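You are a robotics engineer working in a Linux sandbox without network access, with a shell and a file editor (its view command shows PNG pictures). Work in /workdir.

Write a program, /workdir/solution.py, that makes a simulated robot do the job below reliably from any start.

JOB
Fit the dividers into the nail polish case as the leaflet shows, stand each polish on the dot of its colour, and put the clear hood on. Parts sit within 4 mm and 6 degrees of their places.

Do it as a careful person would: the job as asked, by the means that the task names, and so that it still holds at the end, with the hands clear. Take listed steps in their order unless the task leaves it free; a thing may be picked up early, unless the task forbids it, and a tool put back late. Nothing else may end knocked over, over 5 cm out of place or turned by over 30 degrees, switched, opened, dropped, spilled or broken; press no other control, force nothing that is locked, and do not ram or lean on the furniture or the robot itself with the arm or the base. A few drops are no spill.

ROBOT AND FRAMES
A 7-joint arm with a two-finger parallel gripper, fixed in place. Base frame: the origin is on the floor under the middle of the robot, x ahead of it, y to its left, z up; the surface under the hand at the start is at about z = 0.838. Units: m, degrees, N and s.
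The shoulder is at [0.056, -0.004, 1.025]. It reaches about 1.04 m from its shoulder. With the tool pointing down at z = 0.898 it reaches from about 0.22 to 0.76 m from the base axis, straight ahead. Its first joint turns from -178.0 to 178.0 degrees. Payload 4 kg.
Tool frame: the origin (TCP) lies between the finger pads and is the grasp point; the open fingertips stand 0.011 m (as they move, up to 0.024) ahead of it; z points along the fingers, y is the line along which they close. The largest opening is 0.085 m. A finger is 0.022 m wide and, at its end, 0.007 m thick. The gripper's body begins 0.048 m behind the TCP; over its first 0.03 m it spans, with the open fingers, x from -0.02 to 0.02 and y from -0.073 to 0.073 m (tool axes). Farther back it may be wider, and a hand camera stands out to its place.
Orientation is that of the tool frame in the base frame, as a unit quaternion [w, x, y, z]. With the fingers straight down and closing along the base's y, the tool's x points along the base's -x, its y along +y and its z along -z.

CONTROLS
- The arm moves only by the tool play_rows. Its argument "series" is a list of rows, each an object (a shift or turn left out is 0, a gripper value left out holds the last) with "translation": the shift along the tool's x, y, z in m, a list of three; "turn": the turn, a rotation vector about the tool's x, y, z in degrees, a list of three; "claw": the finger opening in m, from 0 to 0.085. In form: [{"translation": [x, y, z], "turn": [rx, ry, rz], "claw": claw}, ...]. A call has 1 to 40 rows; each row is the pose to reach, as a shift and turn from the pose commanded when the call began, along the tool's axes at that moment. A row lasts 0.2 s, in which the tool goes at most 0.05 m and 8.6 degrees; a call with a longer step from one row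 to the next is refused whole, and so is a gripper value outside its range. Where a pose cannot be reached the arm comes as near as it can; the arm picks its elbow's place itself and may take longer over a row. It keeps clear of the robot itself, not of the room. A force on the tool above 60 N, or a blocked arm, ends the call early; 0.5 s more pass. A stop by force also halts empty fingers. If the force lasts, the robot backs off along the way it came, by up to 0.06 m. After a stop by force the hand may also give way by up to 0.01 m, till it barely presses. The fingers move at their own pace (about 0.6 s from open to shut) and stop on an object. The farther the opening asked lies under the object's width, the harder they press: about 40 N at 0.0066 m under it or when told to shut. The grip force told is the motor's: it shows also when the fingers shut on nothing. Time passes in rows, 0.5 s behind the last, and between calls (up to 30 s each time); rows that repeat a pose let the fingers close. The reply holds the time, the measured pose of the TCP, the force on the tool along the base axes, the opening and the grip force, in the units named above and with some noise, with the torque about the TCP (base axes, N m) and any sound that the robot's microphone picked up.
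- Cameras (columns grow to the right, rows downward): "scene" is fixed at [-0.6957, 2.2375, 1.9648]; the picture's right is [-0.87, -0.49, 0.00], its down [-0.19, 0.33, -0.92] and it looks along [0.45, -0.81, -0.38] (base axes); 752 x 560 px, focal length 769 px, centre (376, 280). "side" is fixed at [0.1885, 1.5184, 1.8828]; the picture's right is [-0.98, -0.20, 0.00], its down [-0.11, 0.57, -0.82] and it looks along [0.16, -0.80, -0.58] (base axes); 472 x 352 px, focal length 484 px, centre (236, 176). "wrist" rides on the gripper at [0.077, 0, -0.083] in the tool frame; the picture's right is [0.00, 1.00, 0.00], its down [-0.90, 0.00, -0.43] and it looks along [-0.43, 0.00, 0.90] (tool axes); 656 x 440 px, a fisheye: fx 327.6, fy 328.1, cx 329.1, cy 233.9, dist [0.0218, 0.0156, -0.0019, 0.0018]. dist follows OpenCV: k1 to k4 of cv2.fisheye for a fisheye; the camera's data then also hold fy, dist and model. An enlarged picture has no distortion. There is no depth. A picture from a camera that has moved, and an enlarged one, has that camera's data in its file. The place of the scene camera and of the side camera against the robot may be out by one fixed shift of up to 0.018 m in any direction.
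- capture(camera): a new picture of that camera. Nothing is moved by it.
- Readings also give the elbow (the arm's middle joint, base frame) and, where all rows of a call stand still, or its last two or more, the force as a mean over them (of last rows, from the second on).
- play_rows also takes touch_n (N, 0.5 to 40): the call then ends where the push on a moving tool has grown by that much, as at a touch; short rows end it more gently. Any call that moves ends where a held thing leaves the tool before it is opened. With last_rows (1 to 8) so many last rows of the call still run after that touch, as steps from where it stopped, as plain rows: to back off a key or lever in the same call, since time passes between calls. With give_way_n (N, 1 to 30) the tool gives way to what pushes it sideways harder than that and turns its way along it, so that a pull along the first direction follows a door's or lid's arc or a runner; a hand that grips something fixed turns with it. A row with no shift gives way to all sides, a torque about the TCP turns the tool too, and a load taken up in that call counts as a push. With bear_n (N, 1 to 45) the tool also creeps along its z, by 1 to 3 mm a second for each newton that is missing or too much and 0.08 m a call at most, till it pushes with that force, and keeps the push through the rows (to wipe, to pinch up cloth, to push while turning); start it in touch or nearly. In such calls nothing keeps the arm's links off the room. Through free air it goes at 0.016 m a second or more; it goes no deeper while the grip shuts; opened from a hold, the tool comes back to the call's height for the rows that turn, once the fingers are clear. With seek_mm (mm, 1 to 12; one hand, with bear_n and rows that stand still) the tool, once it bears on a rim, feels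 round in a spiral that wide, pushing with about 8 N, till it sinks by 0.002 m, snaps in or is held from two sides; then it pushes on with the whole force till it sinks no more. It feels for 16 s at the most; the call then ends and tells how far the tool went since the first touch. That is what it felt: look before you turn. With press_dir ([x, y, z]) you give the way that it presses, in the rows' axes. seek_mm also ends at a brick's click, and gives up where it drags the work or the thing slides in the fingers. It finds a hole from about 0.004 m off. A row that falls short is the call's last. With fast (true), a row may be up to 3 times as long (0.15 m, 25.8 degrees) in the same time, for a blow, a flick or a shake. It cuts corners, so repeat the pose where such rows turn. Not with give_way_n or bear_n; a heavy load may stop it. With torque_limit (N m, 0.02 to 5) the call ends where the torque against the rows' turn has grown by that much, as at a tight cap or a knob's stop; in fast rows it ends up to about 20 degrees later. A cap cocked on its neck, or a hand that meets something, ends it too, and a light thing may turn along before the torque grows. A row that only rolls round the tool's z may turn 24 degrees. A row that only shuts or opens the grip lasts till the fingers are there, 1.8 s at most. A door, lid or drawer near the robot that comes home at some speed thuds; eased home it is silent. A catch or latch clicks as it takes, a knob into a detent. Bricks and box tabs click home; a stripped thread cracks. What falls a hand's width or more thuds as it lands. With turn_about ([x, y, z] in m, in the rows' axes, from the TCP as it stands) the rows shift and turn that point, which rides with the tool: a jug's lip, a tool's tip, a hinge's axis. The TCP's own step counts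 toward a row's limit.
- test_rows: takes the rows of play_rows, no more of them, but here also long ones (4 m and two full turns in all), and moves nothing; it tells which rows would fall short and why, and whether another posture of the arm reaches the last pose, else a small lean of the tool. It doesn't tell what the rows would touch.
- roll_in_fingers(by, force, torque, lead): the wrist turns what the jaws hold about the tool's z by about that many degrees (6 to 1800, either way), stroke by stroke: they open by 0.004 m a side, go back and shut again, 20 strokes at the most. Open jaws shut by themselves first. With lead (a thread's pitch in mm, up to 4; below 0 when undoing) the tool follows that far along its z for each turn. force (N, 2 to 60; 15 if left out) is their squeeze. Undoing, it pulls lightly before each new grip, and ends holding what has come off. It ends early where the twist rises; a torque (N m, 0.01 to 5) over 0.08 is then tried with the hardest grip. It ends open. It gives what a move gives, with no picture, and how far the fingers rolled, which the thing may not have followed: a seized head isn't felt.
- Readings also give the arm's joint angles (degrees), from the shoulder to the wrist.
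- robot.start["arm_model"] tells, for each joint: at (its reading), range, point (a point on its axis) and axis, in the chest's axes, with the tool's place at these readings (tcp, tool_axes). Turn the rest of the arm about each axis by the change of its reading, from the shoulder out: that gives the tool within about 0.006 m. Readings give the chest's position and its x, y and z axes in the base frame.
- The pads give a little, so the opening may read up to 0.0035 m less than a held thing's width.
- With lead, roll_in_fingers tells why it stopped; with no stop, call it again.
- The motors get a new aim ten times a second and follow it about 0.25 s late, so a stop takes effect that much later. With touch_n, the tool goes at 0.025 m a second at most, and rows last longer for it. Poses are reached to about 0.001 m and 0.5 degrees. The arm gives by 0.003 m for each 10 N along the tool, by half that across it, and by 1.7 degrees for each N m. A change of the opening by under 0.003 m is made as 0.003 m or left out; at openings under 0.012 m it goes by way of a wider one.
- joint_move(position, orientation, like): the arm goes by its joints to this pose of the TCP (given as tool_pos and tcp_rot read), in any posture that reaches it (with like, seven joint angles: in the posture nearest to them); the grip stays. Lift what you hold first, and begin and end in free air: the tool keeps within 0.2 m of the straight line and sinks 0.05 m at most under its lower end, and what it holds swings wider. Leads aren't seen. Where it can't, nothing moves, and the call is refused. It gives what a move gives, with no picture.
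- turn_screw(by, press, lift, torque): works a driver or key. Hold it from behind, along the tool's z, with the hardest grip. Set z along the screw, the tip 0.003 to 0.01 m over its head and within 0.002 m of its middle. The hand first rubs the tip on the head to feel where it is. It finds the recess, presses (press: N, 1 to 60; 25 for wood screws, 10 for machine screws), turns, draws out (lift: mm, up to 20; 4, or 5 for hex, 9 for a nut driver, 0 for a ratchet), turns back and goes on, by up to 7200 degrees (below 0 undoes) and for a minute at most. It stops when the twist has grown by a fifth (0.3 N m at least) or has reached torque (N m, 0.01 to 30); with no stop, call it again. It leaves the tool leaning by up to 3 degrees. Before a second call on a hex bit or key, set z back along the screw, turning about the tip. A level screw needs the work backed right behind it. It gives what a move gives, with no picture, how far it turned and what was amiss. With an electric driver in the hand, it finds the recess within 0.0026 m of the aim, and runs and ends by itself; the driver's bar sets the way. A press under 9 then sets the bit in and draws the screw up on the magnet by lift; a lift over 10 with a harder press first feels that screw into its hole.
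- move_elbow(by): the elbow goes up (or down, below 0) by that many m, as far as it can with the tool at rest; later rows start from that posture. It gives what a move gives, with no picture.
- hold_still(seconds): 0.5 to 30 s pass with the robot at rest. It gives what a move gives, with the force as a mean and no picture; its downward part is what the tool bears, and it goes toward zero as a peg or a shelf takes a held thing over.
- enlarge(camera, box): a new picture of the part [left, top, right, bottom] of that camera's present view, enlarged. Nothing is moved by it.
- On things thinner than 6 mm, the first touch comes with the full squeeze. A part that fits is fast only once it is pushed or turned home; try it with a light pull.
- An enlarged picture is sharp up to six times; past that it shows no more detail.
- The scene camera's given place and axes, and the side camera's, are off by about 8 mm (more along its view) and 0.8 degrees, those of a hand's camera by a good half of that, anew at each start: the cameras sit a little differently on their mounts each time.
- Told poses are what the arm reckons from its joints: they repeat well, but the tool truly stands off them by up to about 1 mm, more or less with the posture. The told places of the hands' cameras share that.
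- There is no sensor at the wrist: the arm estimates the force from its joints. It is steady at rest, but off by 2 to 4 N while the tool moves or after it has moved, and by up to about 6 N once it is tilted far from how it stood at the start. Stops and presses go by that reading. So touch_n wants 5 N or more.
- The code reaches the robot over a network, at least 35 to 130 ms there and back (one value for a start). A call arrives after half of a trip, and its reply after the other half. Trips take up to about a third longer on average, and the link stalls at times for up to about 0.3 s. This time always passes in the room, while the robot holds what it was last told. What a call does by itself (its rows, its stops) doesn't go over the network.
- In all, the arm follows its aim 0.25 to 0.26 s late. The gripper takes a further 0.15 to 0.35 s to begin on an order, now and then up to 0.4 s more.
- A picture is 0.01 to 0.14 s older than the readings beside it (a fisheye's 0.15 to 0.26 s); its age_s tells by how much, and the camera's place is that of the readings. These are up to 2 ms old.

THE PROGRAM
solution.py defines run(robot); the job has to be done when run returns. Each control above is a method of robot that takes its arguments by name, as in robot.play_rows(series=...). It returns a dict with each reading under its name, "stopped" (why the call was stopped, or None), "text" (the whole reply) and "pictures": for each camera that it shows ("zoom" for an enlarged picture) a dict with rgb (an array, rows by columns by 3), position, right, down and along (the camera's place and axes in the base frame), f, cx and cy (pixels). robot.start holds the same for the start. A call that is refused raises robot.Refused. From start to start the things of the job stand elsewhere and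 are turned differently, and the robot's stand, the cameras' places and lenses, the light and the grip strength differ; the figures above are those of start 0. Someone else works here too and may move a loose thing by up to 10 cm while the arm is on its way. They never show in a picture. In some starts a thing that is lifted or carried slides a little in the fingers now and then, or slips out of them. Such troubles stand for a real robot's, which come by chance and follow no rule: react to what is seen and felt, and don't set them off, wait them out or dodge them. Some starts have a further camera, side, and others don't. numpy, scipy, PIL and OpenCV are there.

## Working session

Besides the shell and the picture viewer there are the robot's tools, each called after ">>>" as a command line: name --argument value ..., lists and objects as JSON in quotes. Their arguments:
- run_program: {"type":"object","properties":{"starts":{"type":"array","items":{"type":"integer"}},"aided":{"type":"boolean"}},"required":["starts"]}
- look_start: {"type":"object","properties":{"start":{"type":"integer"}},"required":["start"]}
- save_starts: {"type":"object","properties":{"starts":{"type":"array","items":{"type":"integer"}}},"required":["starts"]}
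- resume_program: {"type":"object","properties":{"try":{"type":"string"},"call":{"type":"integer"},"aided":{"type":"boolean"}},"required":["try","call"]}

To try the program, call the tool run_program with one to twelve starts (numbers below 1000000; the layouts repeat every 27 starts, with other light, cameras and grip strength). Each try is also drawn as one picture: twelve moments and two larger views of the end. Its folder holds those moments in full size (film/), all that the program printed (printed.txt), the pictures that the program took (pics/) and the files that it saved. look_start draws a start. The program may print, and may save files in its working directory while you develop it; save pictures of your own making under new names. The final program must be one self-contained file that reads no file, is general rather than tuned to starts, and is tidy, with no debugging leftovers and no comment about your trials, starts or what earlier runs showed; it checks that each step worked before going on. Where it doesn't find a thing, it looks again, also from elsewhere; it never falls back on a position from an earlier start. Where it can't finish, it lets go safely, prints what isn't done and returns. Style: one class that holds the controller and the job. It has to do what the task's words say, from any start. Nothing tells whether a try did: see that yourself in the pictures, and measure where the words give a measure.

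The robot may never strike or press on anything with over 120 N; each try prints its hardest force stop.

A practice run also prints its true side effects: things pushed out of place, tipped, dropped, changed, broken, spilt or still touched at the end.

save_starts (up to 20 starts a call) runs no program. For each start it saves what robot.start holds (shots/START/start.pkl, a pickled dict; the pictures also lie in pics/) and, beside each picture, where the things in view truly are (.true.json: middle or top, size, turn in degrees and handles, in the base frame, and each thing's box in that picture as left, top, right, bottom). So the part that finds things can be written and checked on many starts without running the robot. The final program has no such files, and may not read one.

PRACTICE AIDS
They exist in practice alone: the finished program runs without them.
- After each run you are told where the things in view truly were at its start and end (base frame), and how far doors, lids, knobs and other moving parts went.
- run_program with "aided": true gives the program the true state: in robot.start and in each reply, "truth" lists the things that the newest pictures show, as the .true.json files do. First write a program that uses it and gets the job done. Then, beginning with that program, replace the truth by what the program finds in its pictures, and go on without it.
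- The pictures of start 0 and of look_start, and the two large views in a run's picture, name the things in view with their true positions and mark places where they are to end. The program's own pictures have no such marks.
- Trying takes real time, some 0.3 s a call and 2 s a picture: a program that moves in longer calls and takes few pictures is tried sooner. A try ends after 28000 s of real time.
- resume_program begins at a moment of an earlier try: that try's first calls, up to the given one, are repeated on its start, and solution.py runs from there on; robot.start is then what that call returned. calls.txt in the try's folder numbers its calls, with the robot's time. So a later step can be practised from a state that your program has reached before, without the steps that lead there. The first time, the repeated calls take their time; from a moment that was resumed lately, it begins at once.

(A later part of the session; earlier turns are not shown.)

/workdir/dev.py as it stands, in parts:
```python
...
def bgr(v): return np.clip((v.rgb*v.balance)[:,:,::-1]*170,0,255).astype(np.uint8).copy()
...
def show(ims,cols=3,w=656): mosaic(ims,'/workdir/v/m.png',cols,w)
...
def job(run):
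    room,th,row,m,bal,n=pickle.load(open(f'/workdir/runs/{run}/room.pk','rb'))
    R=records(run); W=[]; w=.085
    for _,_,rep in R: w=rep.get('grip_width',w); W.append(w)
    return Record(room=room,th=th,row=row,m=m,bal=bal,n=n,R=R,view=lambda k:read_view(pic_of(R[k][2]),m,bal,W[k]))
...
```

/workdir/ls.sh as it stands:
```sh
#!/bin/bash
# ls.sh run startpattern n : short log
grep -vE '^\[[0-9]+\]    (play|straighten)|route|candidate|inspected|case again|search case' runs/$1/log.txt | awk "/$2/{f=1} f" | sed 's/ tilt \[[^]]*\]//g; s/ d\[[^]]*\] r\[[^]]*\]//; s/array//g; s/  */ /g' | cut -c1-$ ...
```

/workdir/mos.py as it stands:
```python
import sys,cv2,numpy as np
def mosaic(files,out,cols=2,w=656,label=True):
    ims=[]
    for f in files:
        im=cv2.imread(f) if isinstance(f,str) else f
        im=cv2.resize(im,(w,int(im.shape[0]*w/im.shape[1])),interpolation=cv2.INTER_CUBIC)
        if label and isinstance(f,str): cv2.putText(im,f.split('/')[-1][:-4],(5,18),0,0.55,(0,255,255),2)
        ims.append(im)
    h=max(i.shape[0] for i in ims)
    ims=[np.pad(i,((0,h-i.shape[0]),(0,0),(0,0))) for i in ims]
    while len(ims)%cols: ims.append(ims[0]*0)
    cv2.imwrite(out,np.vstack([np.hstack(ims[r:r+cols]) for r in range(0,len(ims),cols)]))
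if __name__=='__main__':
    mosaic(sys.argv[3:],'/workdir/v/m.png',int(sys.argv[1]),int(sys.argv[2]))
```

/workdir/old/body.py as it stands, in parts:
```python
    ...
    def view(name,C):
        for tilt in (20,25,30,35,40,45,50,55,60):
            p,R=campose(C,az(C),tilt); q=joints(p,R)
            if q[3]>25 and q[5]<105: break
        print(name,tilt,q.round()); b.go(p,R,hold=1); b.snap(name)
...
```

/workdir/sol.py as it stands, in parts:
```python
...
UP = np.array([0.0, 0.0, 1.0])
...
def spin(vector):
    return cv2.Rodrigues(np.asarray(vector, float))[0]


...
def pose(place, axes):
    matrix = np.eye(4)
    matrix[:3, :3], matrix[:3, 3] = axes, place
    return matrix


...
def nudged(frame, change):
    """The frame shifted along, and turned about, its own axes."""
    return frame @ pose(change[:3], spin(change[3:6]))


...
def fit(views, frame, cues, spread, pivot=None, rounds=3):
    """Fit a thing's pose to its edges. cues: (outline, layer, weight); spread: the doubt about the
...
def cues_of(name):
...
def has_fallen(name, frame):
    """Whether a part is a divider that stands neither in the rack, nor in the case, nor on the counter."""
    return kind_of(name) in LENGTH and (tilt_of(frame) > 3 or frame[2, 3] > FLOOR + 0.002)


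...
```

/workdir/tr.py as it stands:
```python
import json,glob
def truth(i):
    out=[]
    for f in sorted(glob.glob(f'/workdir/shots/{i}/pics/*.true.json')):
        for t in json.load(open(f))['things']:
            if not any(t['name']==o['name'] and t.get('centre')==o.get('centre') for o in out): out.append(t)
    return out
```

>>> run_program --starts '[162,163,164,165,167,168,169,171]' --aided true

```text
start 162: the program ran to its end; ended at 1135 s after 553 calls; force stops 0; side effects: none; picture: runs/026_start162/film.png
truly, at the start (base frame, m): nail polish case middle [0.583, -0.1, 0.861], turned -91.0 degrees; long grey divider middle [0.551, -0.233, 0.863], turned -6.0 degrees; short brown divider middle [0.543, -0.309, 0.863], turned -6.0 degrees; long grey divider middle [0.547, -0.271, 0.863], turned -6.0 degrees; short brown divider middle [0.539, -0.346, 0.863], turned -6.0 degrees; blue nail polish middle [0.448, 0.278, 0.852], turned 87.0 degrees; yellow nail polish middle [0.456, 0.219, 0.852], turned 90.0 degrees; pink nail polish middle [0.595, 0.189, 0.882], turned 45.0 degrees; teal nail polish middle [0.531, 0.098, 0.882], turned -63.0 degrees; red nail polish middle [0.45, 0.158, 0.852], turned -86.0 degrees; white nail polish middle [0.674, 0.156, 0.882], turned 102.0 degrees; purple nail polish middle [0.681, 0.077, 0.882], turned 11.0 degrees; orange nail polish middle [0.595, 0.056, 0.882], turned 26.0 degrees; green nail polish middle [0.598, 0.134, 0.882], turned 121.0 degrees; clear hood middle [0.528, -0.446, 0.898], turned -96.0 degrees; divider board middle [0.537, -0.368, 0.848], turned -96.0 degrees
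truly, at the end (base frame, m): nail polish case middle [0.583, -0.1, 0.861], turned -91.0 degrees; long grey divider middle [0.604, -0.1, 0.867], turned -91.0 degrees; short brown divider middle [0.583, -0.123, 0.867], turned -1.0 degrees; long grey divider middle [0.564, -0.1, 0.867], turned -91.0 degrees; short brown divider middle [0.585, -0.077, 0.867], turned -1.0 degrees; blue nail polish middle [0.623, -0.1, 0.886], turned 158.0 degrees; yellow nail polish middle [0.543, -0.143, 0.886], turned -108.0 degrees; pink nail polish middle [0.585, -0.054, 0.886], turned 27.0 degrees; teal nail polish middle [0.622, -0.147, 0.886], turned -95.0 degrees; red nail polish middle [0.545, -0.054, 0.886], turned -65.0 degrees; white nail polish middle [0.583, -0.099, 0.886], turned -20.0 degrees; purple nail polish middle [0.625, -0.055, 0.886], turned 129.0 degrees; orange nail polish middle [0.544, -0.1, 0.886], turned 26.0 degrees; green nail polish middle [0.582, -0.146, 0.886], turned 90.0 degrees; clear hood middle [0.584, -0.101, 0.902], turned -92.0 degrees; straightener jaw middle [0.8, -0.171, 0.886], turned to 8.0 degrees (shut 0.0, open 8.0)
truly, parts that move: wax warmer dial turns from 0 (shut) to 180 (open) degrees: 0 at the start, 0 to 0 on the way, 0 at the end; straightener jaw turns from 0 (shut) to 8 (open) degrees: 8 at the start, 8 to 8 on the way, 8 at the end; steamer nozzle turns from 0 (shut) to 30 (open) degrees: -0 at the start, -0 to -0 on the way, -0 at the end; make-up mirror head turns from 0 (shut) to 25 (open) degrees: 0 at the start, 0 to 0 on the way, 0 at the end; nail drawer slides from 0 (shut) to 360 (open) mm: 0 at the start, 0 to 0 on the way, 0 at the end
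Trouble: the brown 2 part slipped out of the fingers
Trouble: the red part slipped out of the fingers
Trouble: the hood part slipped out of the fingers
The case is assembled.

start 163: the program ran to its end; ended at 1188 s after 538 calls; force stops 0; side effects: none; picture: runs/026_start163/film.png
truly, at the start (base frame, m): nail polish case middle [0.402, 0.385, 0.861], turned -36.0 degrees; long grey divider middle [0.518, 0.3, 0.863], turned 45.0 degrees; short brown divider middle [0.571, 0.246, 0.863], turned 45.0 degrees; long grey divider middle [0.545, 0.273, 0.863], turned 45.0 degrees; short brown divider middle [0.598, 0.219, 0.863], turned 45.0 degrees; blue nail polish middle [0.237, 0.625, 0.882], turned -142.0 degrees; yellow nail polish middle [0.191, 0.457, 0.852], turned 133.0 degrees; pink nail polish middle [0.155, 0.486, 0.852], turned 134.0 degrees; teal nail polish middle [0.389, 0.557, 0.882], turned -97.0 degrees; red nail polish middle [0.291, 0.45, 0.882], turned -134.0 degrees; purple nail polish middle [0.305, 0.617, 0.882], turned -120.0 degrees; orange nail polish middle [0.26, 0.574, 0.882], turned 138.0 degrees; green nail polish middle [0.251, 0.686, 0.882], turned 67.0 degrees; clear hood middle [0.669, 0.148, 0.898], turned -45.0 degrees; divider board middle [0.614, 0.203, 0.848], turned -45.0 degrees; make-up sponge middle [0.715, 0.026, 0.857]
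truly, at the end (base frame, m): nail polish case middle [0.402, 0.385, 0.861], turned -36.0 degrees; long grey divider middle [0.414, 0.401, 0.867], turned -36.0 degrees; short brown divider middle [0.421, 0.372, 0.867], turned 54.0 degrees; long grey divider middle [0.39, 0.369, 0.867], turned -36.0 degrees; short brown divider middle [0.384, 0.399, 0.867], turned 54.0 degrees; blue nail polish middle [0.425, 0.419, 0.886], turned -164.0 degrees; yellow nail polish middle [0.415, 0.326, 0.886], turned 86.0 degrees; pink nail polish middle [0.364, 0.413, 0.886], turned -32.0 degrees; teal nail polish middle [0.463, 0.39, 0.886], turned 167.0 degrees; red nail polish middle [0.341, 0.38, 0.886], turned -140.0 degrees; white nail polish middle [0.401, 0.385, 0.886], turned 84.0 degrees; purple nail polish middle [0.388, 0.445, 0.886], turned -171.0 degrees; orange nail polish middle [0.378, 0.353, 0.886], turned 117.0 degrees; green nail polish middle [0.438, 0.358, 0.886], turned 30.0 degrees; clear hood middle [0.403, 0.386, 0.902], turned -36.0 degrees; straightener jaw middle [0.616, 0.516, 0.886], turned to 8.0 degrees (shut 0.0, open 8.0)
truly, parts that move: wax warmer dial turns from 0 (shut) to 180 (open) degrees: 0 at the start, 0 to 0 on the way, 0 at the end; straightener jaw turns from 0 (shut) to 8 (open) degrees: 8 at the start, 8 to 8 on the way, 8 at the end; steamer nozzle turns from 0 (shut) to 30 (open) degrees: -0 at the start, -0 to -0 on the way, -0 at the end; make-up mirror head turns from 0 (shut) to 25 (open) degrees: 0 at the start, 0 to 0 on the way, 0 at the end; facial steamer power button slides from 0 (shut) to 2 (open) mm: -0 at the start, -0 to -0 on the way, -0 at the end; nail drawer slides from 0 (shut) to 360 (open) mm: 0 at the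 start, 0 to 0 on the way, 0 at the end
Trouble: the brown 1 part slipped out of the fingers
Trouble: the pink part slipped out of the fingers
Trouble: the hood part slipped out of the fingers
The case is assembled.

start 164: the program ran to its end; ended at 1081 s after 517 calls; force stops 0; side effects: none; picture: runs/026_start164/film.png
truly, at the start (base frame, m): nail polish case middle [0.477, 0.418, 0.861], turned -45.0 degrees; long grey divider middle [0.594, 0.332, 0.863], turned 40.0 degrees; short brown divider middle [0.643, 0.274, 0.863], turned 40.0 degrees; long grey divider middle [0.618, 0.303, 0.863], turned 40.0 degrees; short brown divider middle [0.668, 0.245, 0.863], turned 40.0 degrees; blue nail polish middle [0.193, 0.669, 0.882], turned -81.0 degrees; yellow nail polish middle [0.256, 0.64, 0.882], turned 117.0 degrees; pink nail polish middle [0.355, 0.687, 0.882], turned -10.0 degrees; teal nail polish middle [0.429, 0.576, 0.882], turned -133.0 degrees; red nail polish middle [0.362, 0.482, 0.882], turned -45.0 degrees; white nail polish middle [0.288, 0.546, 0.882], turned 95.0 degrees; purple nail polish middle [0.387, 0.622, 0.882], turned 116.0 degrees; orange nail polish middle [0.377, 0.555, 0.882], turned -32.0 degrees; green nail polish middle [0.236, 0.728, 0.882], turned 61.0 degrees; clear hood middle [0.732, 0.169, 0.898], turned -50.0 degrees; divider board middle [0.682, 0.228, 0.848], turned -50.0 degrees
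truly, at the end (base frame, m): nail polish case middle [0.477, 0.418, 0.861], turned -45.0 degrees; long grey divider middle [0.492, 0.433, 0.867], turned -45.0 degrees; short brown divider middle [0.494, 0.402, 0.867], turned 45.0 degrees; long grey divider middle [0.463, 0.404, 0.867], turned -45.0 degrees; short brown divider middle [0.461, 0.434, 0.867], turned 45.0 degrees; blue nail polish middle [0.506, 0.446, 0.886], turned -91.0 degrees; yellow nail polish middle [0.481, 0.359, 0.886], turned 87.0 degrees; pink nail polish middle [0.445, 0.451, 0.886], turned 0.0 degrees; teal nail polish middle [0.538, 0.414, 0.886], turned -133.0 degrees; red nail polish middle [0.416, 0.423, 0.886], turned -60.0 degrees; white nail polish middle [0.478, 0.418, 0.886], turned 76.0 degrees; purple nail polish middle [0.472, 0.48, 0.886], turned 71.0 degrees; orange nail polish middle [0.449, 0.391, 0.886], turned -63.0 degrees; green nail polish middle [0.511, 0.384, 0.886], turned 1.0 degrees; clear hood middle [0.477, 0.419, 0.902], turned -45.0 degrees; straightener jaw middle [0.687, 0.516, 0.886], turned to 8.0 degrees (shut 0.0, open 8.0)
truly, parts that move: wax warmer dial turns from 0 (shut) to 180 (open) degrees: 0 at the start, 0 to 0 on the way, 0 at the end; straightener jaw turns from 0 (shut) to 8 (open) degrees: 8 at the start, 8 to 8 on the way, 8 at the end; steamer nozzle turns from 0 (shut) to 30 (open) degrees: -0 at the start, -0 to -0 on the way, -0 at the end; make-up mirror head turns from 0 (shut) to 25 (open) degrees: 0 at the start, 0 to 0 on the way, 0 at the end; facial steamer power button slides from 0 (shut) to 2 (open) mm: -0 at the start, -0 to -0 on the way, -0 at the end
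Trouble: the brown 1 part slipped out of the fingers
Trouble: the pink part slipped out of the fingers
Trouble: the hood part slipped out of the fingers
The case is assembled.

start 165: the program ran to its end; ended at 1348 s after 581 calls; force stops 0; side effects: none; picture: runs/026_start165/film.png
truly, at the start (base frame, m): nail polish case middle [0.367, 0.434, 0.861], turned -43.0 degrees; long grey divider middle [0.437, 0.309, 0.863], turned 50.0 degrees; short brown divider middle [0.496, 0.261, 0.863], turned 50.0 degrees; long grey divider middle [0.466, 0.285, 0.863], turned 50.0 degrees; short brown divider middle [0.525, 0.237, 0.863], turned 50.0 degrees; blue nail polish middle [0.068, 0.683, 0.882], turned 59.0 degrees; yellow nail polish middle [0.153, 0.494, 0.852], turned 137.0 degrees; pink nail polish middle [0.129, 0.76, 0.882], turned 47.0 degrees; teal nail polish middle [0.355, 0.598, 0.882], turned 67.0 degrees; red nail polish middle [0.26, 0.496, 0.882], turned 137.0 degrees; white nail polish middle [0.202, 0.641, 0.882], turned 35.0 degrees; purple nail polish middle [0.151, 0.703, 0.882], turned 165.0 degrees; orange nail polish middle [0.235, 0.688, 0.882], turned 56.0 degrees; green nail polish middle [0.312, 0.637, 0.882], turned 6.0 degrees; clear hood middle [0.602, 0.173, 0.898], turned -40.0 degrees; polish board middle [0.212, 0.644, 0.842], turned -45.0 degrees
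truly, at the end (base frame, m): nail polish case middle [0.367, 0.434, 0.861], turned -43.0 degrees; long grey divider middle [0.381, 0.449, 0.867], turned -43.0 degrees; short brown divider middle [0.384, 0.419, 0.867], turned 47.0 degrees; long grey divider middle [0.353, 0.42, 0.867], turned 137.0 degrees; short brown divider middle [0.35, 0.45, 0.867], turned 47.0 degrees; blue nail polish middle [0.394, 0.463, 0.886], turned 90.0 degrees; yellow nail polish middle [0.374, 0.374, 0.886], turned -169.0 degrees; pink nail polish middle [0.334, 0.466, 0.886], turned 72.0 degrees; teal nail polish middle [0.427, 0.432, 0.886], turned -23.0 degrees; red nail polish middle [0.306, 0.437, 0.886], turned 109.0 degrees; white nail polish middle [0.367, 0.435, 0.886], turned 6.0 degrees; purple nail polish middle [0.361, 0.495, 0.886], turned 135.0 degrees; orange nail polish middle [0.34, 0.406, 0.886], turned 27.0 degrees; green nail polish middle [0.4, 0.403, 0.886], turned -142.0 degrees; clear hood middle [0.367, 0.435, 0.902], turned -43.0 degrees; straightener jaw middle [0.58, 0.551, 0.886], turned to 8.0 degrees (shut 0.0, open 8.0)
truly, parts that move: wax warmer dial turns from 0 (shut) to 180 (open) degrees: 0 at the start, 0 to 0 on the way, 0 at the end; straightener jaw turns from 0 (shut) to 8 (open) degrees: 8 at the start, 8 to 8 on the way, 8 at the end; steamer nozzle turns from 0 (shut) to 30 (open) degrees: -0 at the start, -0 to -0 on the way, -0 at the end; make-up mirror head turns from 0 (shut) to 25 (open) degrees: 0 at the start, 0 to 0 on the way, 0 at the end; hair straightener switch slides from 0 (shut) to 10 (open) mm: 0 at the start, 0 to 0 on the way, 0 at the end; facial steamer power button slides from 0 (shut) to 2 (open) mm: -0 at the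 start, -0 to -0 on the way, -0 at the end; nail drawer slides from 0 (shut) to 360 (open) mm: 0 at the start, 0 to 0 on the way, 0 at the end
Trouble: the grey 1 part slipped out of the fingers
Trouble: the pink part slipped out of the fingers
Trouble: the hood part slipped out of the fingers
The case is assembled.

start 167: the program ran to its end; ended at 1067 s after 492 calls; force stops 0; side effects: none; picture: runs/026_start167/film.png
truly, at the start (base frame, m): nail polish case middle [0.55, 0.05, 0.861], turned -90.0 degrees; long grey divider middle [0.505, -0.096, 0.863], turned 11.0 degrees; short brown divider middle [0.519, -0.17, 0.863], turned 11.0 degrees; long grey divider middle [0.512, -0.133, 0.863], turned 11.0 degrees; short brown divider middle [0.526, -0.208, 0.863], turned 11.0 degrees; blue nail polish middle [0.422, 0.44, 0.852], turned 90.0 degrees; yellow nail polish middle [0.405, 0.374, 0.852], turned -89.0 degrees; pink nail polish middle [0.628, 0.448, 0.882], turned -125.0 degrees; teal nail polish middle [0.628, 0.38, 0.882], turned -166.0 degrees; red nail polish middle [0.507, 0.229, 0.882], turned -19.0 degrees; white nail polish middle [0.591, 0.165, 0.882], turned 119.0 degrees; purple nail polish middle [0.515, 0.315, 0.882], turned 55.0 degrees; orange nail polish middle [0.629, 0.232, 0.882], turned 126.0 degrees; green nail polish middle [0.612, 0.321, 0.882], turned -18.0 degrees; clear hood middle [0.544, -0.306, 0.898], turned -79.0 degrees; divider board middle [0.53, -0.229, 0.848], turned -79.0 degrees
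truly, at the end (base frame, m): nail polish case middle [0.55, 0.051, 0.861], turned -90.0 degrees; long grey divider middle [0.569, 0.05, 0.867], turned 90.0 degrees; short brown divider middle [0.55, 0.028, 0.867], turned 0.0 degrees; long grey divider middle [0.53, 0.051, 0.867], turned 90.0 degrees; short brown divider middle [0.55, 0.073, 0.867], turned 0.0 degrees; blue nail polish middle [0.589, 0.051, 0.886], turned -109.0 degrees; yellow nail polish middle [0.509, 0.006, 0.886], turned 170.0 degrees; pink nail polish middle [0.549, 0.096, 0.886], turned 115.0 degrees; teal nail polish middle [0.59, 0.005, 0.886], turned 149.0 degrees; red nail polish middle [0.511, 0.096, 0.886], turned -47.0 degrees; white nail polish middle [0.55, 0.049, 0.886], turned 60.0 degrees; purple nail polish middle [0.59, 0.097, 0.886], turned 56.0 degrees; orange nail polish middle [0.511, 0.05, 0.886], turned -43.0 degrees; green nail polish middle [0.55, 0.005, 0.886], turned -95.0 degrees; clear hood middle [0.551, 0.05, 0.902], turned -90.0 degrees; divider board middle [0.53, -0.23, 0.848], turned -79.0 degrees
truly, parts that move: wax warmer dial turns from 0 (shut) to 180 (open) degrees: 0 at the start, 0 to 0 on the way, 0 at the end; straightener jaw turns from 0 (shut) to 8 (open) degrees: 8 at the start, 8 to 8 on the way, 8 at the end; steamer nozzle turns from 0 (shut) to 30 (open) degrees: -0 at the start, -0 to -0 on the way, -0 at the end; make-up mirror head turns from 0 (shut) to 25 (open) degrees: 0 at the start, 0 to 0 on the way, 0 at the end; facial steamer power button slides from 0 (shut) to 2 (open) mm: -0 at the start, -0 to -0 on the way, -0 at the end; nail drawer slides from 0 (shut) to 360 (open) mm: 0 at the start, 0 to 0 on the way, 0 at the end
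Trouble: the grey 1 part slipped out of the fingers
Trouble: the yellow part slipped out of the fingers
Trouble: the hood part slipped out of the fingers
The case is assembled.

start 168: the program ran to its end; ended at 1197 s after 571 calls; force stops 0; side effects: none; picture: runs/026_start168/film.png
truly, at the start (base frame, m): nail polish case middle [0.467, 0.401, 0.861], turned -45.0 degrees; long grey divider middle [0.548, 0.279, 0.863], turned 48.0 degrees; short brown divider middle [0.604, 0.228, 0.863], turned 48.0 degrees; long grey divider middle [0.576, 0.254, 0.863], turned 48.0 degrees; short brown divider middle [0.632, 0.203, 0.863], turned 48.0 degrees; blue nail polish middle [0.337, 0.676, 0.882], turned 118.0 degrees; yellow nail polish middle [0.372, 0.478, 0.882], turned 109.0 degrees; teal nail polish middle [0.199, 0.634, 0.882], turned 107.0 degrees; red nail polish middle [0.346, 0.551, 0.882], turned -138.0 degrees; white nail polish middle [0.228, 0.583, 0.882], turned -146.0 degrees; purple nail polish middle [0.292, 0.635, 0.882], turned -94.0 degrees; orange nail polish middle [0.432, 0.562, 0.882], turned -111.0 degrees; green nail polish middle [0.378, 0.641, 0.882], turned 41.0 degrees; clear hood middle [0.706, 0.135, 0.898], turned -42.0 degrees; divider board middle [0.649, 0.188, 0.848], turned -42.0 degrees; make-up sponge middle [0.786, 0.026, 0.857]
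truly, at the end (base frame, m): nail polish case middle [0.467, 0.401, 0.861], turned -45.0 degrees; long grey divider middle [0.481, 0.415, 0.867], turned -46.0 degrees; short brown divider middle [0.483, 0.385, 0.867], turned 44.0 degrees; long grey divider middle [0.453, 0.387, 0.867], turned -45.0 degrees; short brown divider middle [0.451, 0.418, 0.867], turned 45.0 degrees; blue nail polish middle [0.494, 0.429, 0.886], turned 72.0 degrees; yellow nail polish middle [0.471, 0.34, 0.886], turned 37.0 degrees; pink nail polish middle [0.434, 0.434, 0.886], turned 6.0 degrees; teal nail polish middle [0.527, 0.397, 0.886], turned 152.0 degrees; red nail polish middle [0.406, 0.406, 0.886], turned -154.0 degrees; white nail polish middle [0.467, 0.401, 0.886], turned -178.0 degrees; purple nail polish middle [0.463, 0.463, 0.886], turned -157.0 degrees; orange nail polish middle [0.438, 0.373, 0.886], turned -157.0 degrees; green nail polish middle [0.499, 0.368, 0.886], turned -4.0 degrees; clear hood middle [0.468, 0.402, 0.902], turned -45.0 degrees; straightener jaw middle [0.687, 0.516, 0.886], turned to 8.0 degrees (shut 0.0, open 8.0)
truly, parts that move: wax warmer dial turns from 0 (shut) to 180 (open) degrees: 0 at the start, 0 to 0 on the way, 0 at the end; straightener jaw turns from 0 (shut) to 8 (open) degrees: 8 at the start, 8 to 8 on the way, 8 at the end; steamer nozzle turns from 0 (shut) to 30 (open) degrees: -0 at the start, -0 to -0 on the way, -0 at the end; make-up mirror head turns from 0 (shut) to 25 (open) degrees: 0 at the start, 0 to 0 on the way, 0 at the end; facial steamer power button slides from 0 (shut) to 2 (open) mm: -0 at the start, -0 to -0 on the way, -0 at the end
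Trouble: the grey 1 part slipped out of the fingers
Trouble: the yellow part slipped out of the fingers
Trouble: the hood part slipped out of the fingers
Trouble: the hood part slipped out of the fingers
The case is assembled.

start 169: the program ran to its end; ended at 1170 s after 541 calls; force stops 0; side effects: none; picture: runs/026_start169/film.png
truly, at the start (base frame, m): nail polish case middle [0.541, 0.05, 0.861], turned -92.0 degrees; long grey divider middle [0.604, -0.132, 0.863], turned 3.0 degrees; short brown divider middle [0.608, -0.208, 0.863], turned 3.0 degrees; long grey divider middle [0.606, -0.17, 0.863], turned 3.0 degrees; short brown divider middle [0.61, -0.245, 0.863], turned 3.0 degrees; blue nail polish middle [0.407, 0.308, 0.852], turned -95.0 degrees; yellow nail polish middle [0.478, 0.187, 0.882], turned -74.0 degrees; pink nail polish middle [0.53, 0.335, 0.882], turned -55.0 degrees; teal nail polish middle [0.472, 0.358, 0.882], turned 79.0 degrees; red nail polish middle [0.628, 0.193, 0.882], turned -136.0 degrees; white nail polish middle [0.515, 0.251, 0.882], turned -65.0 degrees; purple nail polish middle [0.57, 0.259, 0.882], turned -52.0 degrees; orange nail polish middle [0.618, 0.351, 0.882], turned -1.0 degrees; green nail polish middle [0.624, 0.284, 0.882], turned -112.0 degrees; clear hood middle [0.615, -0.345, 0.898], turned -87.0 degrees; wax warmer dial middle [0.665, 0.26, 0.878], turned to 0.0 degrees (shut 0.0, open 180.0)
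truly, at the end (base frame, m): nail polish case middle [0.541, 0.05, 0.861], turned -91.0 degrees; long grey divider middle [0.561, 0.05, 0.867], turned 89.0 degrees; short brown divider middle [0.541, 0.027, 0.867], turned -1.0 degrees; long grey divider middle [0.521, 0.051, 0.867], turned 89.0 degrees; short brown divider middle [0.542, 0.073, 0.867], turned -1.0 degrees; blue nail polish middle [0.581, 0.048, 0.886], turned 90.0 degrees; yellow nail polish middle [0.5, 0.005, 0.886], turned -104.0 degrees; pink nail polish middle [0.542, 0.097, 0.886], turned -87.0 degrees; teal nail polish middle [0.58, 0.003, 0.886], turned 33.0 degrees; red nail polish middle [0.502, 0.098, 0.886], turned 133.0 degrees; white nail polish middle [0.541, 0.051, 0.886], turned -99.0 degrees; purple nail polish middle [0.583, 0.094, 0.886], turned -112.0 degrees; orange nail polish middle [0.502, 0.051, 0.886], turned -77.0 degrees; green nail polish middle [0.54, 0.005, 0.886], turned 93.0 degrees; clear hood middle [0.54, 0.051, 0.902], turned -91.0 degrees; polish board middle [0.555, 0.305, 0.842], turned -90.0 degrees
truly, parts that move: wax warmer dial turns from 0 (shut) to 180 (open) degrees: 0 at the start, 0 to 0 on the way, 0 at the end; straightener jaw turns from 0 (shut) to 8 (open) degrees: 8 at the start, 8 to 8 on the way, 8 at the end; steamer nozzle turns from 0 (shut) to 30 (open) degrees: -0 at the start, -0 to -0 on the way, -0 at the end; make-up mirror head turns from 0 (shut) to 25 (open) degrees: 0 at the start, 0 to 0 on the way, 0 at the end; nail drawer slides from 0 (shut) to 360 (open) mm: 0 at the start, 0 to 0 on the way, 0 at the end
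Trouble: the grey 2 part slipped out of the fingers
Trouble: the green part slipped out of the fingers
Trouble: the hood part slipped out of the fingers
The case is assembled.

start 171: the program ran to its end; ended at 1701 s after 810 calls; force stops 0; side effects: none; picture: runs/026_start171/film.png
truly, at the start (base frame, m): nail polish case middle [0.498, 0.01, 0.861], turned -91.0 degrees; long grey divider middle [0.481, -0.121, 0.863], turned -1.0 degrees; short brown divider middle [0.479, -0.197, 0.863], turned -1.0 degrees; long grey divider middle [0.48, -0.159, 0.863], turned -1.0 degrees; short brown divider middle [0.478, -0.235, 0.863], turned -1.0 degrees; blue nail polish middle [0.49, 0.373, 0.882], turned -87.0 degrees; yellow nail polish middle [0.407, 0.314, 0.852], turned -88.0 degrees; pink nail polish middle [0.521, 0.286, 0.882], turned 109.0 degrees; teal nail polish middle [0.511, 0.136, 0.882], turned -165.0 degrees; red nail polish middle [0.588, 0.268, 0.882], turned 165.0 degrees; white nail polish middle [0.553, 0.377, 0.882], turned -87.0 degrees; purple nail polish middle [0.516, 0.206, 0.882], turned -11.0 degrees; orange nail polish middle [0.628, 0.212, 0.882], turned 60.0 degrees; green nail polish middle [0.6, 0.369, 0.882], turned 177.0 degrees; clear hood middle [0.476, -0.335, 0.898], turned -91.0 degrees; polish board middle [0.555, 0.257, 0.842], turned -87.0 degrees
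truly, at the end (base frame, m): nail polish case middle [0.497, 0.01, 0.861], turned -91.0 degrees; long grey divider middle [0.517, 0.009, 0.867], turned 89.0 degrees; short brown divider middle [0.497, -0.013, 0.867], turned -1.0 degrees; long grey divider middle [0.477, 0.01, 0.867], turned 89.0 degrees; short brown divider middle [0.498, 0.033, 0.867], turned -1.0 degrees; blue nail polish middle [0.538, 0.009, 0.886], turned -29.0 degrees; yellow nail polish middle [0.457, -0.035, 0.886], turned -139.0 degrees; pink nail polish middle [0.498, 0.057, 0.886], turned 92.0 degrees; teal nail polish middle [0.537, -0.037, 0.886], turned 180.0 degrees; red nail polish middle [0.458, 0.058, 0.886], turned 119.0 degrees; white nail polish middle [0.498, 0.01, 0.886], turned 162.0 degrees; purple nail polish middle [0.539, 0.055, 0.886], turned -29.0 degrees; orange nail polish middle [0.458, 0.011, 0.886], turned -92.0 degrees; green nail polish middle [0.496, -0.037, 0.886], turned -104.0 degrees; clear hood middle [0.498, 0.01, 0.902], turned -90.0 degrees; straightener jaw middle [0.75, -0.071, 0.886], turned to 8.0 degrees (shut 0.0, open 8.0)
truly, parts that move: wax warmer dial turns from 0 (shut) to 180 (open) degrees: 0 at the start, 0 to 0 on the way, 0 at the end; straightener jaw turns from 0 (shut) to 8 (open) degrees: 8 at the start, 8 to 8 on the way, 8 at the end; steamer nozzle turns from 0 (shut) to 30 (open) degrees: -0 at the start, -0 to -0 on the way, -0 at the end; make-up mirror head turns from 0 (shut) to 25 (open) degrees: 0 at the start, 0 to 0 on the way, 0 at the end; hair straightener switch slides from 0 (shut) to 10 (open) mm: 0 at the start, 0 to 0 on the way, 0 at the end; hair drawer slides from 0 (shut) to 360 (open) mm: 0 at the start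, 0 to 0 on the way, 0 at the end; nail drawer slides from 0 (shut) to 360 (open) mm: 0 at the start, 0 to 0 on the way, 0 at the end; facial steamer power button slides from 0 (shut) to 2 (open) mm: -0 at the start, -0 to -0 on the way, -0 at the end
Trouble: the grey 2 part slipped out of the fingers
Trouble: the brown 1 part slipped out of the fingers
Trouble: the brown 2 part does not go in
Trouble: there is no place for the brown 2 part
Trouble: the white part slipped out of the fingers
Trouble: the hood part slipped out of the fingers
The case is assembled.
```

```bash
cd /workdir; python3 fin.py 026_start16{2,3,4,5,7,8,9} 026_start171 2>&1 | cut -c1-220; grep -n "TROUBLE" runs/026_start171/log.txt; grep -hE "hood [0-9]|leaning|UNCOVER" runs/026_*/log.txt | cut -c1-110 | awk 'NR%1==0' | grep -E "leaning|UNCOVER"
```

```text
026_start162 worst 2.4 calls 554 t 1134 ['yellow [-2.3  0.8  0. ] a0']
026_start163 worst 1.7 calls 539 t 1187 []
026_start164 worst 2.1 calls 518 t 1081 []
026_start165 worst 1.3 calls 582 t 1348 []
026_start167 worst 2.0 calls 493 t 1066 []
026_start168 worst 1.4 calls 572 t 1196 []
026_start169 worst 1.8 calls 542 t 1169 []
026_start171 worst 1.3 calls 811 t 1701 []
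101:[85] TROUBLE the grey 2 part slipped out of the fingers 
239:[191] TROUBLE the brown 1 part slipped out of the fingers 
432:[348] TROUBLE the brown 2 part does not go in 
477:[383] TROUBLE there is no place for the brown 2 part 
693:[552] TROUBLE the white part slipped out of the fingers 
904:[700] TROUBLE the hood part slipped out of the fingers 
[522]   leaning hood 0.6086 [ 348.8 -454.   838.5] yaw 79.4 tilt [-0.7 -1. ]
[507]   leaning hood 0.7258 [541.1  62.3 842.8] yaw 138.4 tilt [ 2.9 -2.4]
[486]   leaning hood 0.7726 [523.8 214.4 842.6] yaw 121.4 tilt [ 2. -3.]
[550]   leaning hood 0.6969 [423.   76.8 838.8] yaw 158.2 tilt [0.1 0.4]
[489]   leaning hood 0.6226 [551.7  49.6 850.1] yaw 89.7 tilt [ 0.1 -0.3]
[366]   leaning hood 0.7116 [533.2  -7.9 838.2] yaw 139.2 tilt [-0.   0.2]
[483]   leaning hood 0.8062 [521.8 193.  843.7] yaw 137.2 tilt [ 1.1 -3.2]
[540]   leaning hood 0.7925 [509.8 184.1 843.1] yaw 135.7 tilt [ 1.5 -3.1]
[538]   leaning hood 0.6324 [540.8  52.2 850.8] yaw 89.1 tilt [ 0.9 -0.2]
[737]   leaning hood 0.7363 [ 467.  -146.4  846. ] yaw 86.7 tilt [0.1 0. ]
```

```bash
cd /workdir && ./ls.sh 026_start171 "brown 1 part slipped" 75 130
```

```text
[191] TROUBLE the brown 1 part slipped out of the fingers 
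[223] hood 0.7215 [ 475.5 -336.1 845. ] yaw 89.7
[231] again brown 2 0.7081 1.0 [ 479.5 -236.2 846. ] yaw 179.7
[231] brown [0.52, 0.13, 0.05]
[237] PLAN brown 1 seat m23.7 e1.19 w4 lean 0>0 q7 24>0 [0. 0. 0.075]
[239] again brown 1 0.8866 1.0 [ 476.3 -199.1 846. ] yaw -0.1
[246] in hand brown 1 0.8286 [498.2 -13.1 924. ] yaw -1.0
[250] lowered 0.0301
[253] in hand brown 1 0.7995 [498.3 -13.3 925.1] yaw -1.6
[257] lowered -0.0012
[262] again brown 1 0.8624 1.0 [497.8 -13.4 850. ] yaw -1.2
[262] SEAT brown 1 0.1512
[262] PLAN hood [ 309.5 -336.5 838. ] yaw 89.7 m22.0 e3.00 w24 lean 0>0 q7 -6>8 [0. 0. 0.09]
[264] again hood 0.7481 1.0 [ 475. -336.3 845.1] yaw 89.7
[271] in hand hood 0.7268 [ 309.2 -336.4 929.9] yaw -90.6
[274] lowered 0.0004
[278] again hood 0.8161 1.0 [ 309.7 -336.6 838.2] yaw 89.7
[278] PLAN brown 2 seat m24.0 e1.19 w4 lean 1>0 q7 26>-5 [0. 0. 0.075]
[280] again brown 2 0.7441 1.0 [ 479.6 -237.6 846. ] yaw 179.6
[287] in hand brown 2 0.5189 [498.3 32.7 925.9] yaw -1.2
[291] lowered 0.0342
[294] in hand brown 2 0.5044 [498.5 32.7 926.2] yaw -1.0
[298] lowered 0.0348
[301] in hand brown 2 0.6185 [498.8 33.2 926.1] yaw -1.5
[305] lowered 0.034
[308] in hand brown 2 0.7222 [499.3 32.5 925.8] yaw -1.0
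[312] lowered 0.0334
[315] in hand brown 2 0.7094 [498.9 32.7 925.7] yaw -1.3
[319] lowered 0.0408
[322] in hand brown 2 0.6956 [498.8 33. 923.9] yaw -1.3
[326] lowered 0.0329
[329] in hand brown 2 0.7161 [498.7 31.9 925.5] yaw -1.1
[333] lowered 0.0329
[336] in hand brown 2 0.7006 [498.8 32.7 925.8] yaw -1.0
[340] lowered 0.0336
[343] in hand brown 2 0.6866 [498.6 32.5 924. ] yaw -1.0
[347] lowered 0.0171
[348] TROUBLE the brown 2 part does not go in 
[352] in hand brown 2 0.695 [ 478.8 -237.3 920.9] yaw -0.5
[355] lowered 0.0133
[359] in hand brown 2 0.6969 [ 341.7 -479.7 913.6] yaw 180.0
[362] lowered 0.01
[366] in hand brown 2 0.6776 [327.9 410.1 910.1] yaw -0.1
[369] lowered 0.0085
[372] in hand brown 2 0.7672 [340.1 217.5 911.7] yaw -0.3
[375] lowered 0.0082
[379] in hand brown 2 0.6863 [ 690.8 -281.2 913.3] yaw 179.5
[382] lowered 0.0085
[383] TROUBLE there is no place for the brown 2 part 
[388] in hand brown 2 0.7711 [ 479.4 -237.4 922.4] yaw -0.5
[391] lowered 0.0086
[395] in hand brown 2 0.7258 [ 341.2 -478.8 910.9] yaw 179.6
[398] lowered 0.0059
[402] again brown 2 0.9188 1.0 [ 341.1 -479.8 838. ] yaw 179.5
[432] hood 0.7188 [ 309.7 -336.9 837.3] yaw 89.8
[440] again brown 2 0.7541 1.0 [ 342.7 -480.6 838. ] yaw 179.5
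[446] PLAN brown 2 seat m23.2 e1.19 w4 lean 0>0 q7 -120>-5 [0. 0. 0.075]
[449] again brown 2 0.8515 1.0 [ 341.2 -479.8 838. ] yaw 179.4
[457] in hand brown 2 0.7253 [498.2 32.2 929.8] yaw -1.3
[460] in hand brown 2 0.7751 [498.1 32.2 923.8] yaw -1.2
[464] lowered 0.003
[469] again brown 2 0.8673 1.0 [498.6 32.8 850. ] yaw -0.8
[469] SEAT brown 2 0.2774
[469] PLAN teal seat m24.6 e2.38 w16 lean 0>0 q7 -1>3 [0. 0. 0.09]
[471] again teal 0.6671 0.546 [511.3 136.2 846. ] yaw 0.0
[478] in hand teal 0.8703 [537.8 -37.2 940.9] yaw -0.7
[482] lowered -0.0
[487] again teal 0.6749 0.5874 [537.6 -37.5 850. ] yaw -90.9
[487] SEAT teal 0.254
[487] PLAN blue seat m23.8 e2.04 w16 lean 10>10 q7 -91>-1 [0. 0. 0.09]
[489] again blue 0.6587 0.4551 [490.4 373.6 846. ] yaw -0.0
[496] in hand blue 0.8564 [537.4 8.6 939.1] yaw -0.9
[500] lowered -0.0008
[505] again blue 0.6357 0.5294 [538.6 9.2 850. ] yaw -91.0
[505] SEAT blue 0.6601
```

```bash
cd /workdir && cat > t61.py <<'E'
from dev import *
J=job('026_start171'); ims=[]
for k in (246,287,308,352):
    v=J.view(k); T=[t for t in J.R[k][2]['truth'] if 'brown' in t['name']]; print(k,[(t['centre'],t['yaw'],t.get('tilt'),t['foot_top_z']) for t in T], v.tool[:3,3].round(4))
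    ims.append(bgr(v))
show(ims,4,490)
for k in range(280,292):
    r=J.R[k][2]
    if 'truth' in r and 'tool_pos' in r: print(k,J.R[k][0],r['tool_pos'],r['grip_width'],r['grip_force'],[(t['centre'],t.get('tilt'),t['foot_top_z']) for t in r['truth'] if 'brown' in t['name']])
E
python3 t61.py; grep -E '^\[(287|294|301|308|352)\] in hand' runs/026_start171/log.txt
```

```text
246 [([0.498, -0.013, 0.942], -1.0, 0, [0.925, 0.959]), ([0.475, -0.237, 0.863], 0.0, 0, [0.846, 0.88])] [ 0.4988 -0.0134  0.9659]
287 [([0.498, -0.013, 0.867], -1.0, 0, [0.85, 0.884]), ([0.494, 0.033, 0.942], -1.0, 0, [0.925, 0.959])] [0.4991 0.0326 0.9604]
308 [([0.498, -0.013, 0.867], -1.0, 0, [0.85, 0.884]), ([0.495, 0.033, 0.938], -1.0, 3, [0.918, 0.959])] [0.5007 0.0324 0.9568]
352 [([0.497, -0.013, 0.867], -1.0, 0, [0.85, 0.884]), ([0.475, -0.237, 0.933], -1.0, 5, [0.911, 0.956])] [ 0.4805 -0.2368  0.9512]
281 play_rows [0.4797, -0.2377, 0.9414] 0.0177 0.0 [([0.498, -0.013, 0.867], 0, [0.85, 0.884]), ([0.475, -0.237, 0.863], 0, [0.846, 0.88])]
282 play_rows [0.4794, -0.2371, 0.8818] 0.0177 0.0 [([0.498, -0.013, 0.867], 0, [0.85, 0.884]), ([0.475, -0.237, 0.863], 0, [0.846, 0.88])]
283 play_rows [0.4798, -0.2377, 0.8819] 0.0039 28.2 [([0.498, -0.013, 0.867], 0, [0.85, 0.884]), ([0.475, -0.238, 0.863], 1, [0.846, 0.88])]
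284 play_rows [0.4796, -0.2374, 0.9017] 0.0039 28.4 [([0.498, -0.013, 0.867], 0, [0.85, 0.884]), ([0.475, -0.238, 0.883], 1, [0.866, 0.9])]
285 play_rows [0.4797, -0.2375, 0.9568] 0.0039 28.0 [([0.498, -0.013, 0.867], 0, [0.85, 0.884]), ([0.475, -0.238, 0.938], 1, [0.921, 0.955])]
286 play_rows [0.4988, 0.0327, 0.9604] 0.0039 28.6 [([0.498, -0.013, 0.867], 0, [0.85, 0.884]), ([0.494, 0.033, 0.942], 0, [0.925, 0.959])]
289 play_rows [0.4996, 0.0331, 0.9541] 0.0039 28.4 [([0.498, -0.013, 0.867], 0, [0.85, 0.884]), ([0.495, 0.033, 0.935], 0, [0.918, 0.952])]
290 play_rows [0.4993, 0.0329, 0.9242] 0.0039 28.1 [([0.498, -0.013, 0.867], 0, [0.85, 0.884]), ([0.495, 0.033, 0.905], 0, [0.888, 0.923])]
291 play_rows [0.4998, 0.0325, 0.9187] 0.0039 28.1 [([0.498, -0.013, 0.867], 0, [0.85, 0.884]), ([0.495, 0.033, 0.9], 1, [0.882, 0.918])]
[287] in hand brown 2 0.5189 d[-0.1 -0.1 -1.4] r[-0.  -0.1 -0.1] [498.3  32.7 925.9] yaw -1.2 tilt [-0.1  0.3]
[294] in hand brown 2 0.5044 d[ 0.2  0.  -1.2] r[-0.  -0.3 -0. ] [498.5  32.7 926.2] yaw -1.0 tilt [-0.1  0.3]
[301] in hand brown 2 0.6185 d[-0.9  0.1 -1.4] r[-0.   1.4 -0. ] [498.8  33.2 926.1] yaw -1.5 tilt [ 0.1 -1.6]
[308] in hand brown 2 0.7222 d[-0.6 -0.2 -0.9] r[-0.   0.9 -0.1] [499.3  32.5 925.8] yaw -1.0 tilt [ 0.1 -1. ]
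[352] in hand brown 2 0.695 d[-0.1  0.1  0. ] r[-0.   0.2  0. ] [ 478.8 -237.3  920.9] yaw -0.5 tilt [-1.   0.4]
```

View /workdir/v/m.png

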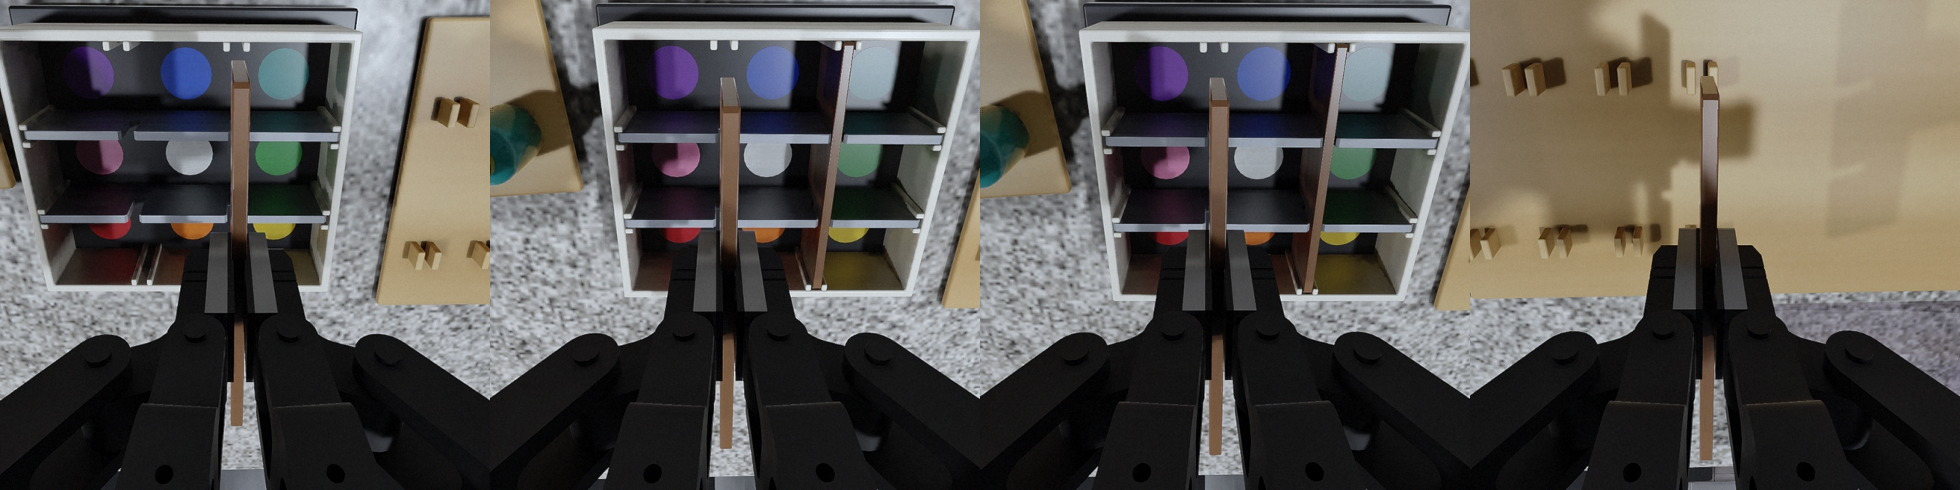

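```bash
cd /workdir && cat > t62.py <<'E'
# pre-pick measure of rack dividers from shifted guesses, against truth
from dev import *
import re
def parse(l):
    m=re.search(r'\[\s*([-\d.]+)\s+([-\d.]+)\s+([-\d.]+)\s*\] yaw ([-\d.]+) tilt \[\s*([-\d.]+)\s+([-\d.]+)\s*\]',l); x,y,z,yaw,a,b=[float(x) for x in m.groups()]
    return pose(np.array([x,y,z])/1e3,spin(np.radians([a,b,0]))@spin(np.radians(yaw)*UP))
if __name__=='__main__':
  for run in sys.argv[1:]:
    J=job(run); L=open(f'runs/{run}/log.txt').read().splitlines()
    for i,l in enumerate(L):
        m=re.match(r'\[(\d+)\] again (grey|brown) ',l)
        if not m or 'SEAT' in L[i+1]: continue
        k=int(m.group(1)); kind=m.group(2); f=parse(l)
        if J.R[k][0]!='enlarge' or has_fallen(kind,f) or 'PLAN' not in ''.join(L[i-4:i]): continue
        v=J.view(k); T=min([t for t in J.R[k][2]['truth'] if kind in t['name']],key=lambda t:np.linalg.norm(f[:3,3]-t['centre']))
        ex=lambda g:(g[:3,3]-T['centre'])@f[:3,0]*1e3
        out=[]
        for d in (0,-.004,.004):
            g,s=fit([v],nudged(f,[d,0,0,0,0,0]),cues_of(kind),[.7,2,.05,1,.05,1.5]); out.append('%.2f %+.1f'%(s,ex(g)))
        for d in (0,-.004,.004):
            g,s=fit([v],nudged(f,[d,0,0,0,0,0]),cues_of(kind),[3,2,.05,1,.05,1.5]); out.append('w %.2f %+.1f'%(s,ex(g)))
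        print(run[4:],k,kind,' | '.join(out),flush=True)
E
OMP_NUM_THREADS=1 python3 t62.py 026_start171 026_start162 026_start163 026_start164 026_start169 020_start100 020_start105
```

```text
start171 61 grey 0.94 -1.2 | 0.89 -5.1 | 0.86 +2.8 | w 0.94 -1.2 | w 0.89 -6.3 | w 0.88 +1.1
start171 79 grey 0.87 -1.3 | 0.72 -5.3 | 0.77 +2.6 | w 0.88 -1.3 | w 0.75 -6.5 | w 0.76 -1.2
start171 187 brown 0.75 -5.5 | 0.69 -9.4 | 0.91 -1.6 | w 0.75 -5.5 | w 0.69 -9.6 | w 0.91 -1.7
start171 239 brown 0.93 +1.3 | 0.91 -2.5 | 0.77 +5.3 | w 0.91 +1.3 | w 0.89 -3.8 | w 0.81 +4.6
start171 280 brown 0.75 -4.6 | 0.69 -8.6 | 0.90 -0.4 | w 0.76 -5.2 | w 0.69 -8.6 | w 0.90 -0.2
start171 449 brown 0.85 +0.8 | 0.90 -3.1 | 0.85 +4.8 | w 0.92 -0.1 | w 0.91 -1.4 | w 0.85 +4.9
start162 68 grey 0.85 -1.9 | 0.82 -5.8 | 0.79 +2.1 | w 0.86 -2.3 | w 0.83 -7.4 | w 0.82 +0.7
start162 86 grey 0.93 -1.8 | 0.88 -5.6 | 0.85 +2.3 | w 0.94 -2.0 | w 0.89 -7.2 | w 0.87 +1.1
start162 104 brown 0.94 -0.9 | 0.81 -5.1 | 0.91 +3.0 | w 0.94 -1.6 | w 0.80 -5.4 | w 0.91 +3.0
start162 138 brown 0.92 -0.7 | 0.74 -4.8 | 0.90 +3.2 | w 0.92 -0.7 | w 0.74 -5.2 | w 0.90 +3.1
start162 194 brown 0.94 -1.7 | 0.74 -5.6 | 0.90 +2.3 | w 0.94 -0.9 | w 0.80 -5.4 | w 0.91 +2.9
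start163 66 grey 0.93 -0.0 | 0.85 -4.2 | 0.82 +3.7 | w 0.93 +0.2 | w 0.85 -2.8 | w 0.85 +5.4
start163 84 grey 0.95 -0.0 | 0.86 -4.2 | 0.84 +3.8 | w 0.95 +0.1 | w 0.87 -2.6 | w 0.88 +5.2
start163 102 brown 0.92 -0.4 | 0.91 -4.3 | 0.78 +3.6 | w 0.92 -0.4 | w 0.91 -4.2 | w 0.91 +0.9
start163 152 brown 0.91 +0.5 | 0.90 -3.3 | 0.76 +4.6 | w 0.92 -0.4 | w 0.91 -3.1 | w 0.75 +5.1
start163 186 brown 0.90 -0.1 | 0.90 -4.1 | 0.77 +3.9 | w 0.92 -0.6 | w 0.88 -4.6 | w 0.77 +4.0
start164 63 grey 0.95 +0.6 | 0.86 -3.4 | 0.88 +4.6 | w 0.95 +0.5 | w 0.88 -2.8 | w 0.89 +5.7
start164 81 grey 0.94 +1.1 | 0.85 -2.9 | 0.87 +5.0 | w 0.95 +1.1 | w 0.90 -0.5 | w 0.89 +6.2
start164 99 brown 0.92 +0.4 | 0.91 -3.5 | 0.76 +4.5 | w 0.92 +0.5 | w 0.90 -2.6 | w 0.76 +4.5
start164 151 brown 0.92 +1.0 | 0.90 -3.1 | 0.77 +5.0 | w 0.92 +1.0 | w 0.90 -3.1 | w 0.77 +5.0
start164 185 brown 0.86 +0.3 | 0.89 -3.7 | 0.75 +4.2 | w 0.86 +0.3 | w 0.89 -3.7 | w 0.75 +4.2
start169 74 grey 0.92 +0.7 | 0.84 -3.4 | 0.89 +4.6 | w 0.88 +0.7 | w 0.83 -4.4 | w 0.88 +5.9
start169 92 grey 0.82 +0.7 | 0.74 -3.3 | 0.80 +4.7 | w 0.82 +0.8 | w 0.75 -4.4 | w 0.80 +5.9
start169 197 brown 0.91 -0.0 | 0.88 -4.2 | 0.89 +4.0 | w 0.90 +0.6 | w 0.87 -5.4 | w 0.90 +1.9
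start169 231 brown 0.93 +0.0 | 0.92 -4.0 | 0.91 +4.0 | w 0.93 -0.7 | w 0.93 -2.9 | w 0.91 +4.1
start100 77 grey 0.93 +0.0 | 0.88 -3.9 | 0.88 +4.0 | w 0.95 +1.3 | w 0.88 -3.7 | w 0.95 +1.4
start100 95 grey 0.91 +0.5 | 0.88 -3.3 | 0.89 +4.5 | w 0.94 +1.9 | w 0.88 -2.9 | w 0.94 +2.1
start100 113 brown 0.92 -0.3 | 0.88 -4.3 | 0.75 +3.7 | w 0.92 -0.0 | w 0.90 -3.5 | w 0.90 +1.3
start100 150 brown 0.90 +0.1 | 0.87 -3.8 | 0.77 +4.2 | w 0.90 +0.0 | w 0.89 -3.4 | w 0.83 +1.4
start105 64 grey 0.94 +0.5 | 0.87 -3.4 | 0.88 +4.5 | w 0.94 +0.1 | w 0.92 -1.8 | w 0.89 +5.4
start105 115 grey 0.93 +0.7 | 0.87 -3.0 | 0.88 +4.9 | w 0.93 +0.6 | w 0.91 -1.3 | w 0.89 +5.7
start105 133 grey 0.95 +0.3 | 0.81 -3.7 | 0.88 +4.3 | w 0.95 +0.3 | w 0.84 -4.7 | w 0.89 +5.5
start105 151 brown 0.92 +0.6 | 0.91 -3.3 | 0.77 +4.6 | w 0.92 +0.6 | w 0.92 -4.0 | w 0.78 +4.1
start105 185 brown 0.92 +0.7 | 0.92 -3.4 | 0.76 +4.6 | w 0.92 +0.7 | w 0.91 -4.0 | w 0.77 +3.9
```

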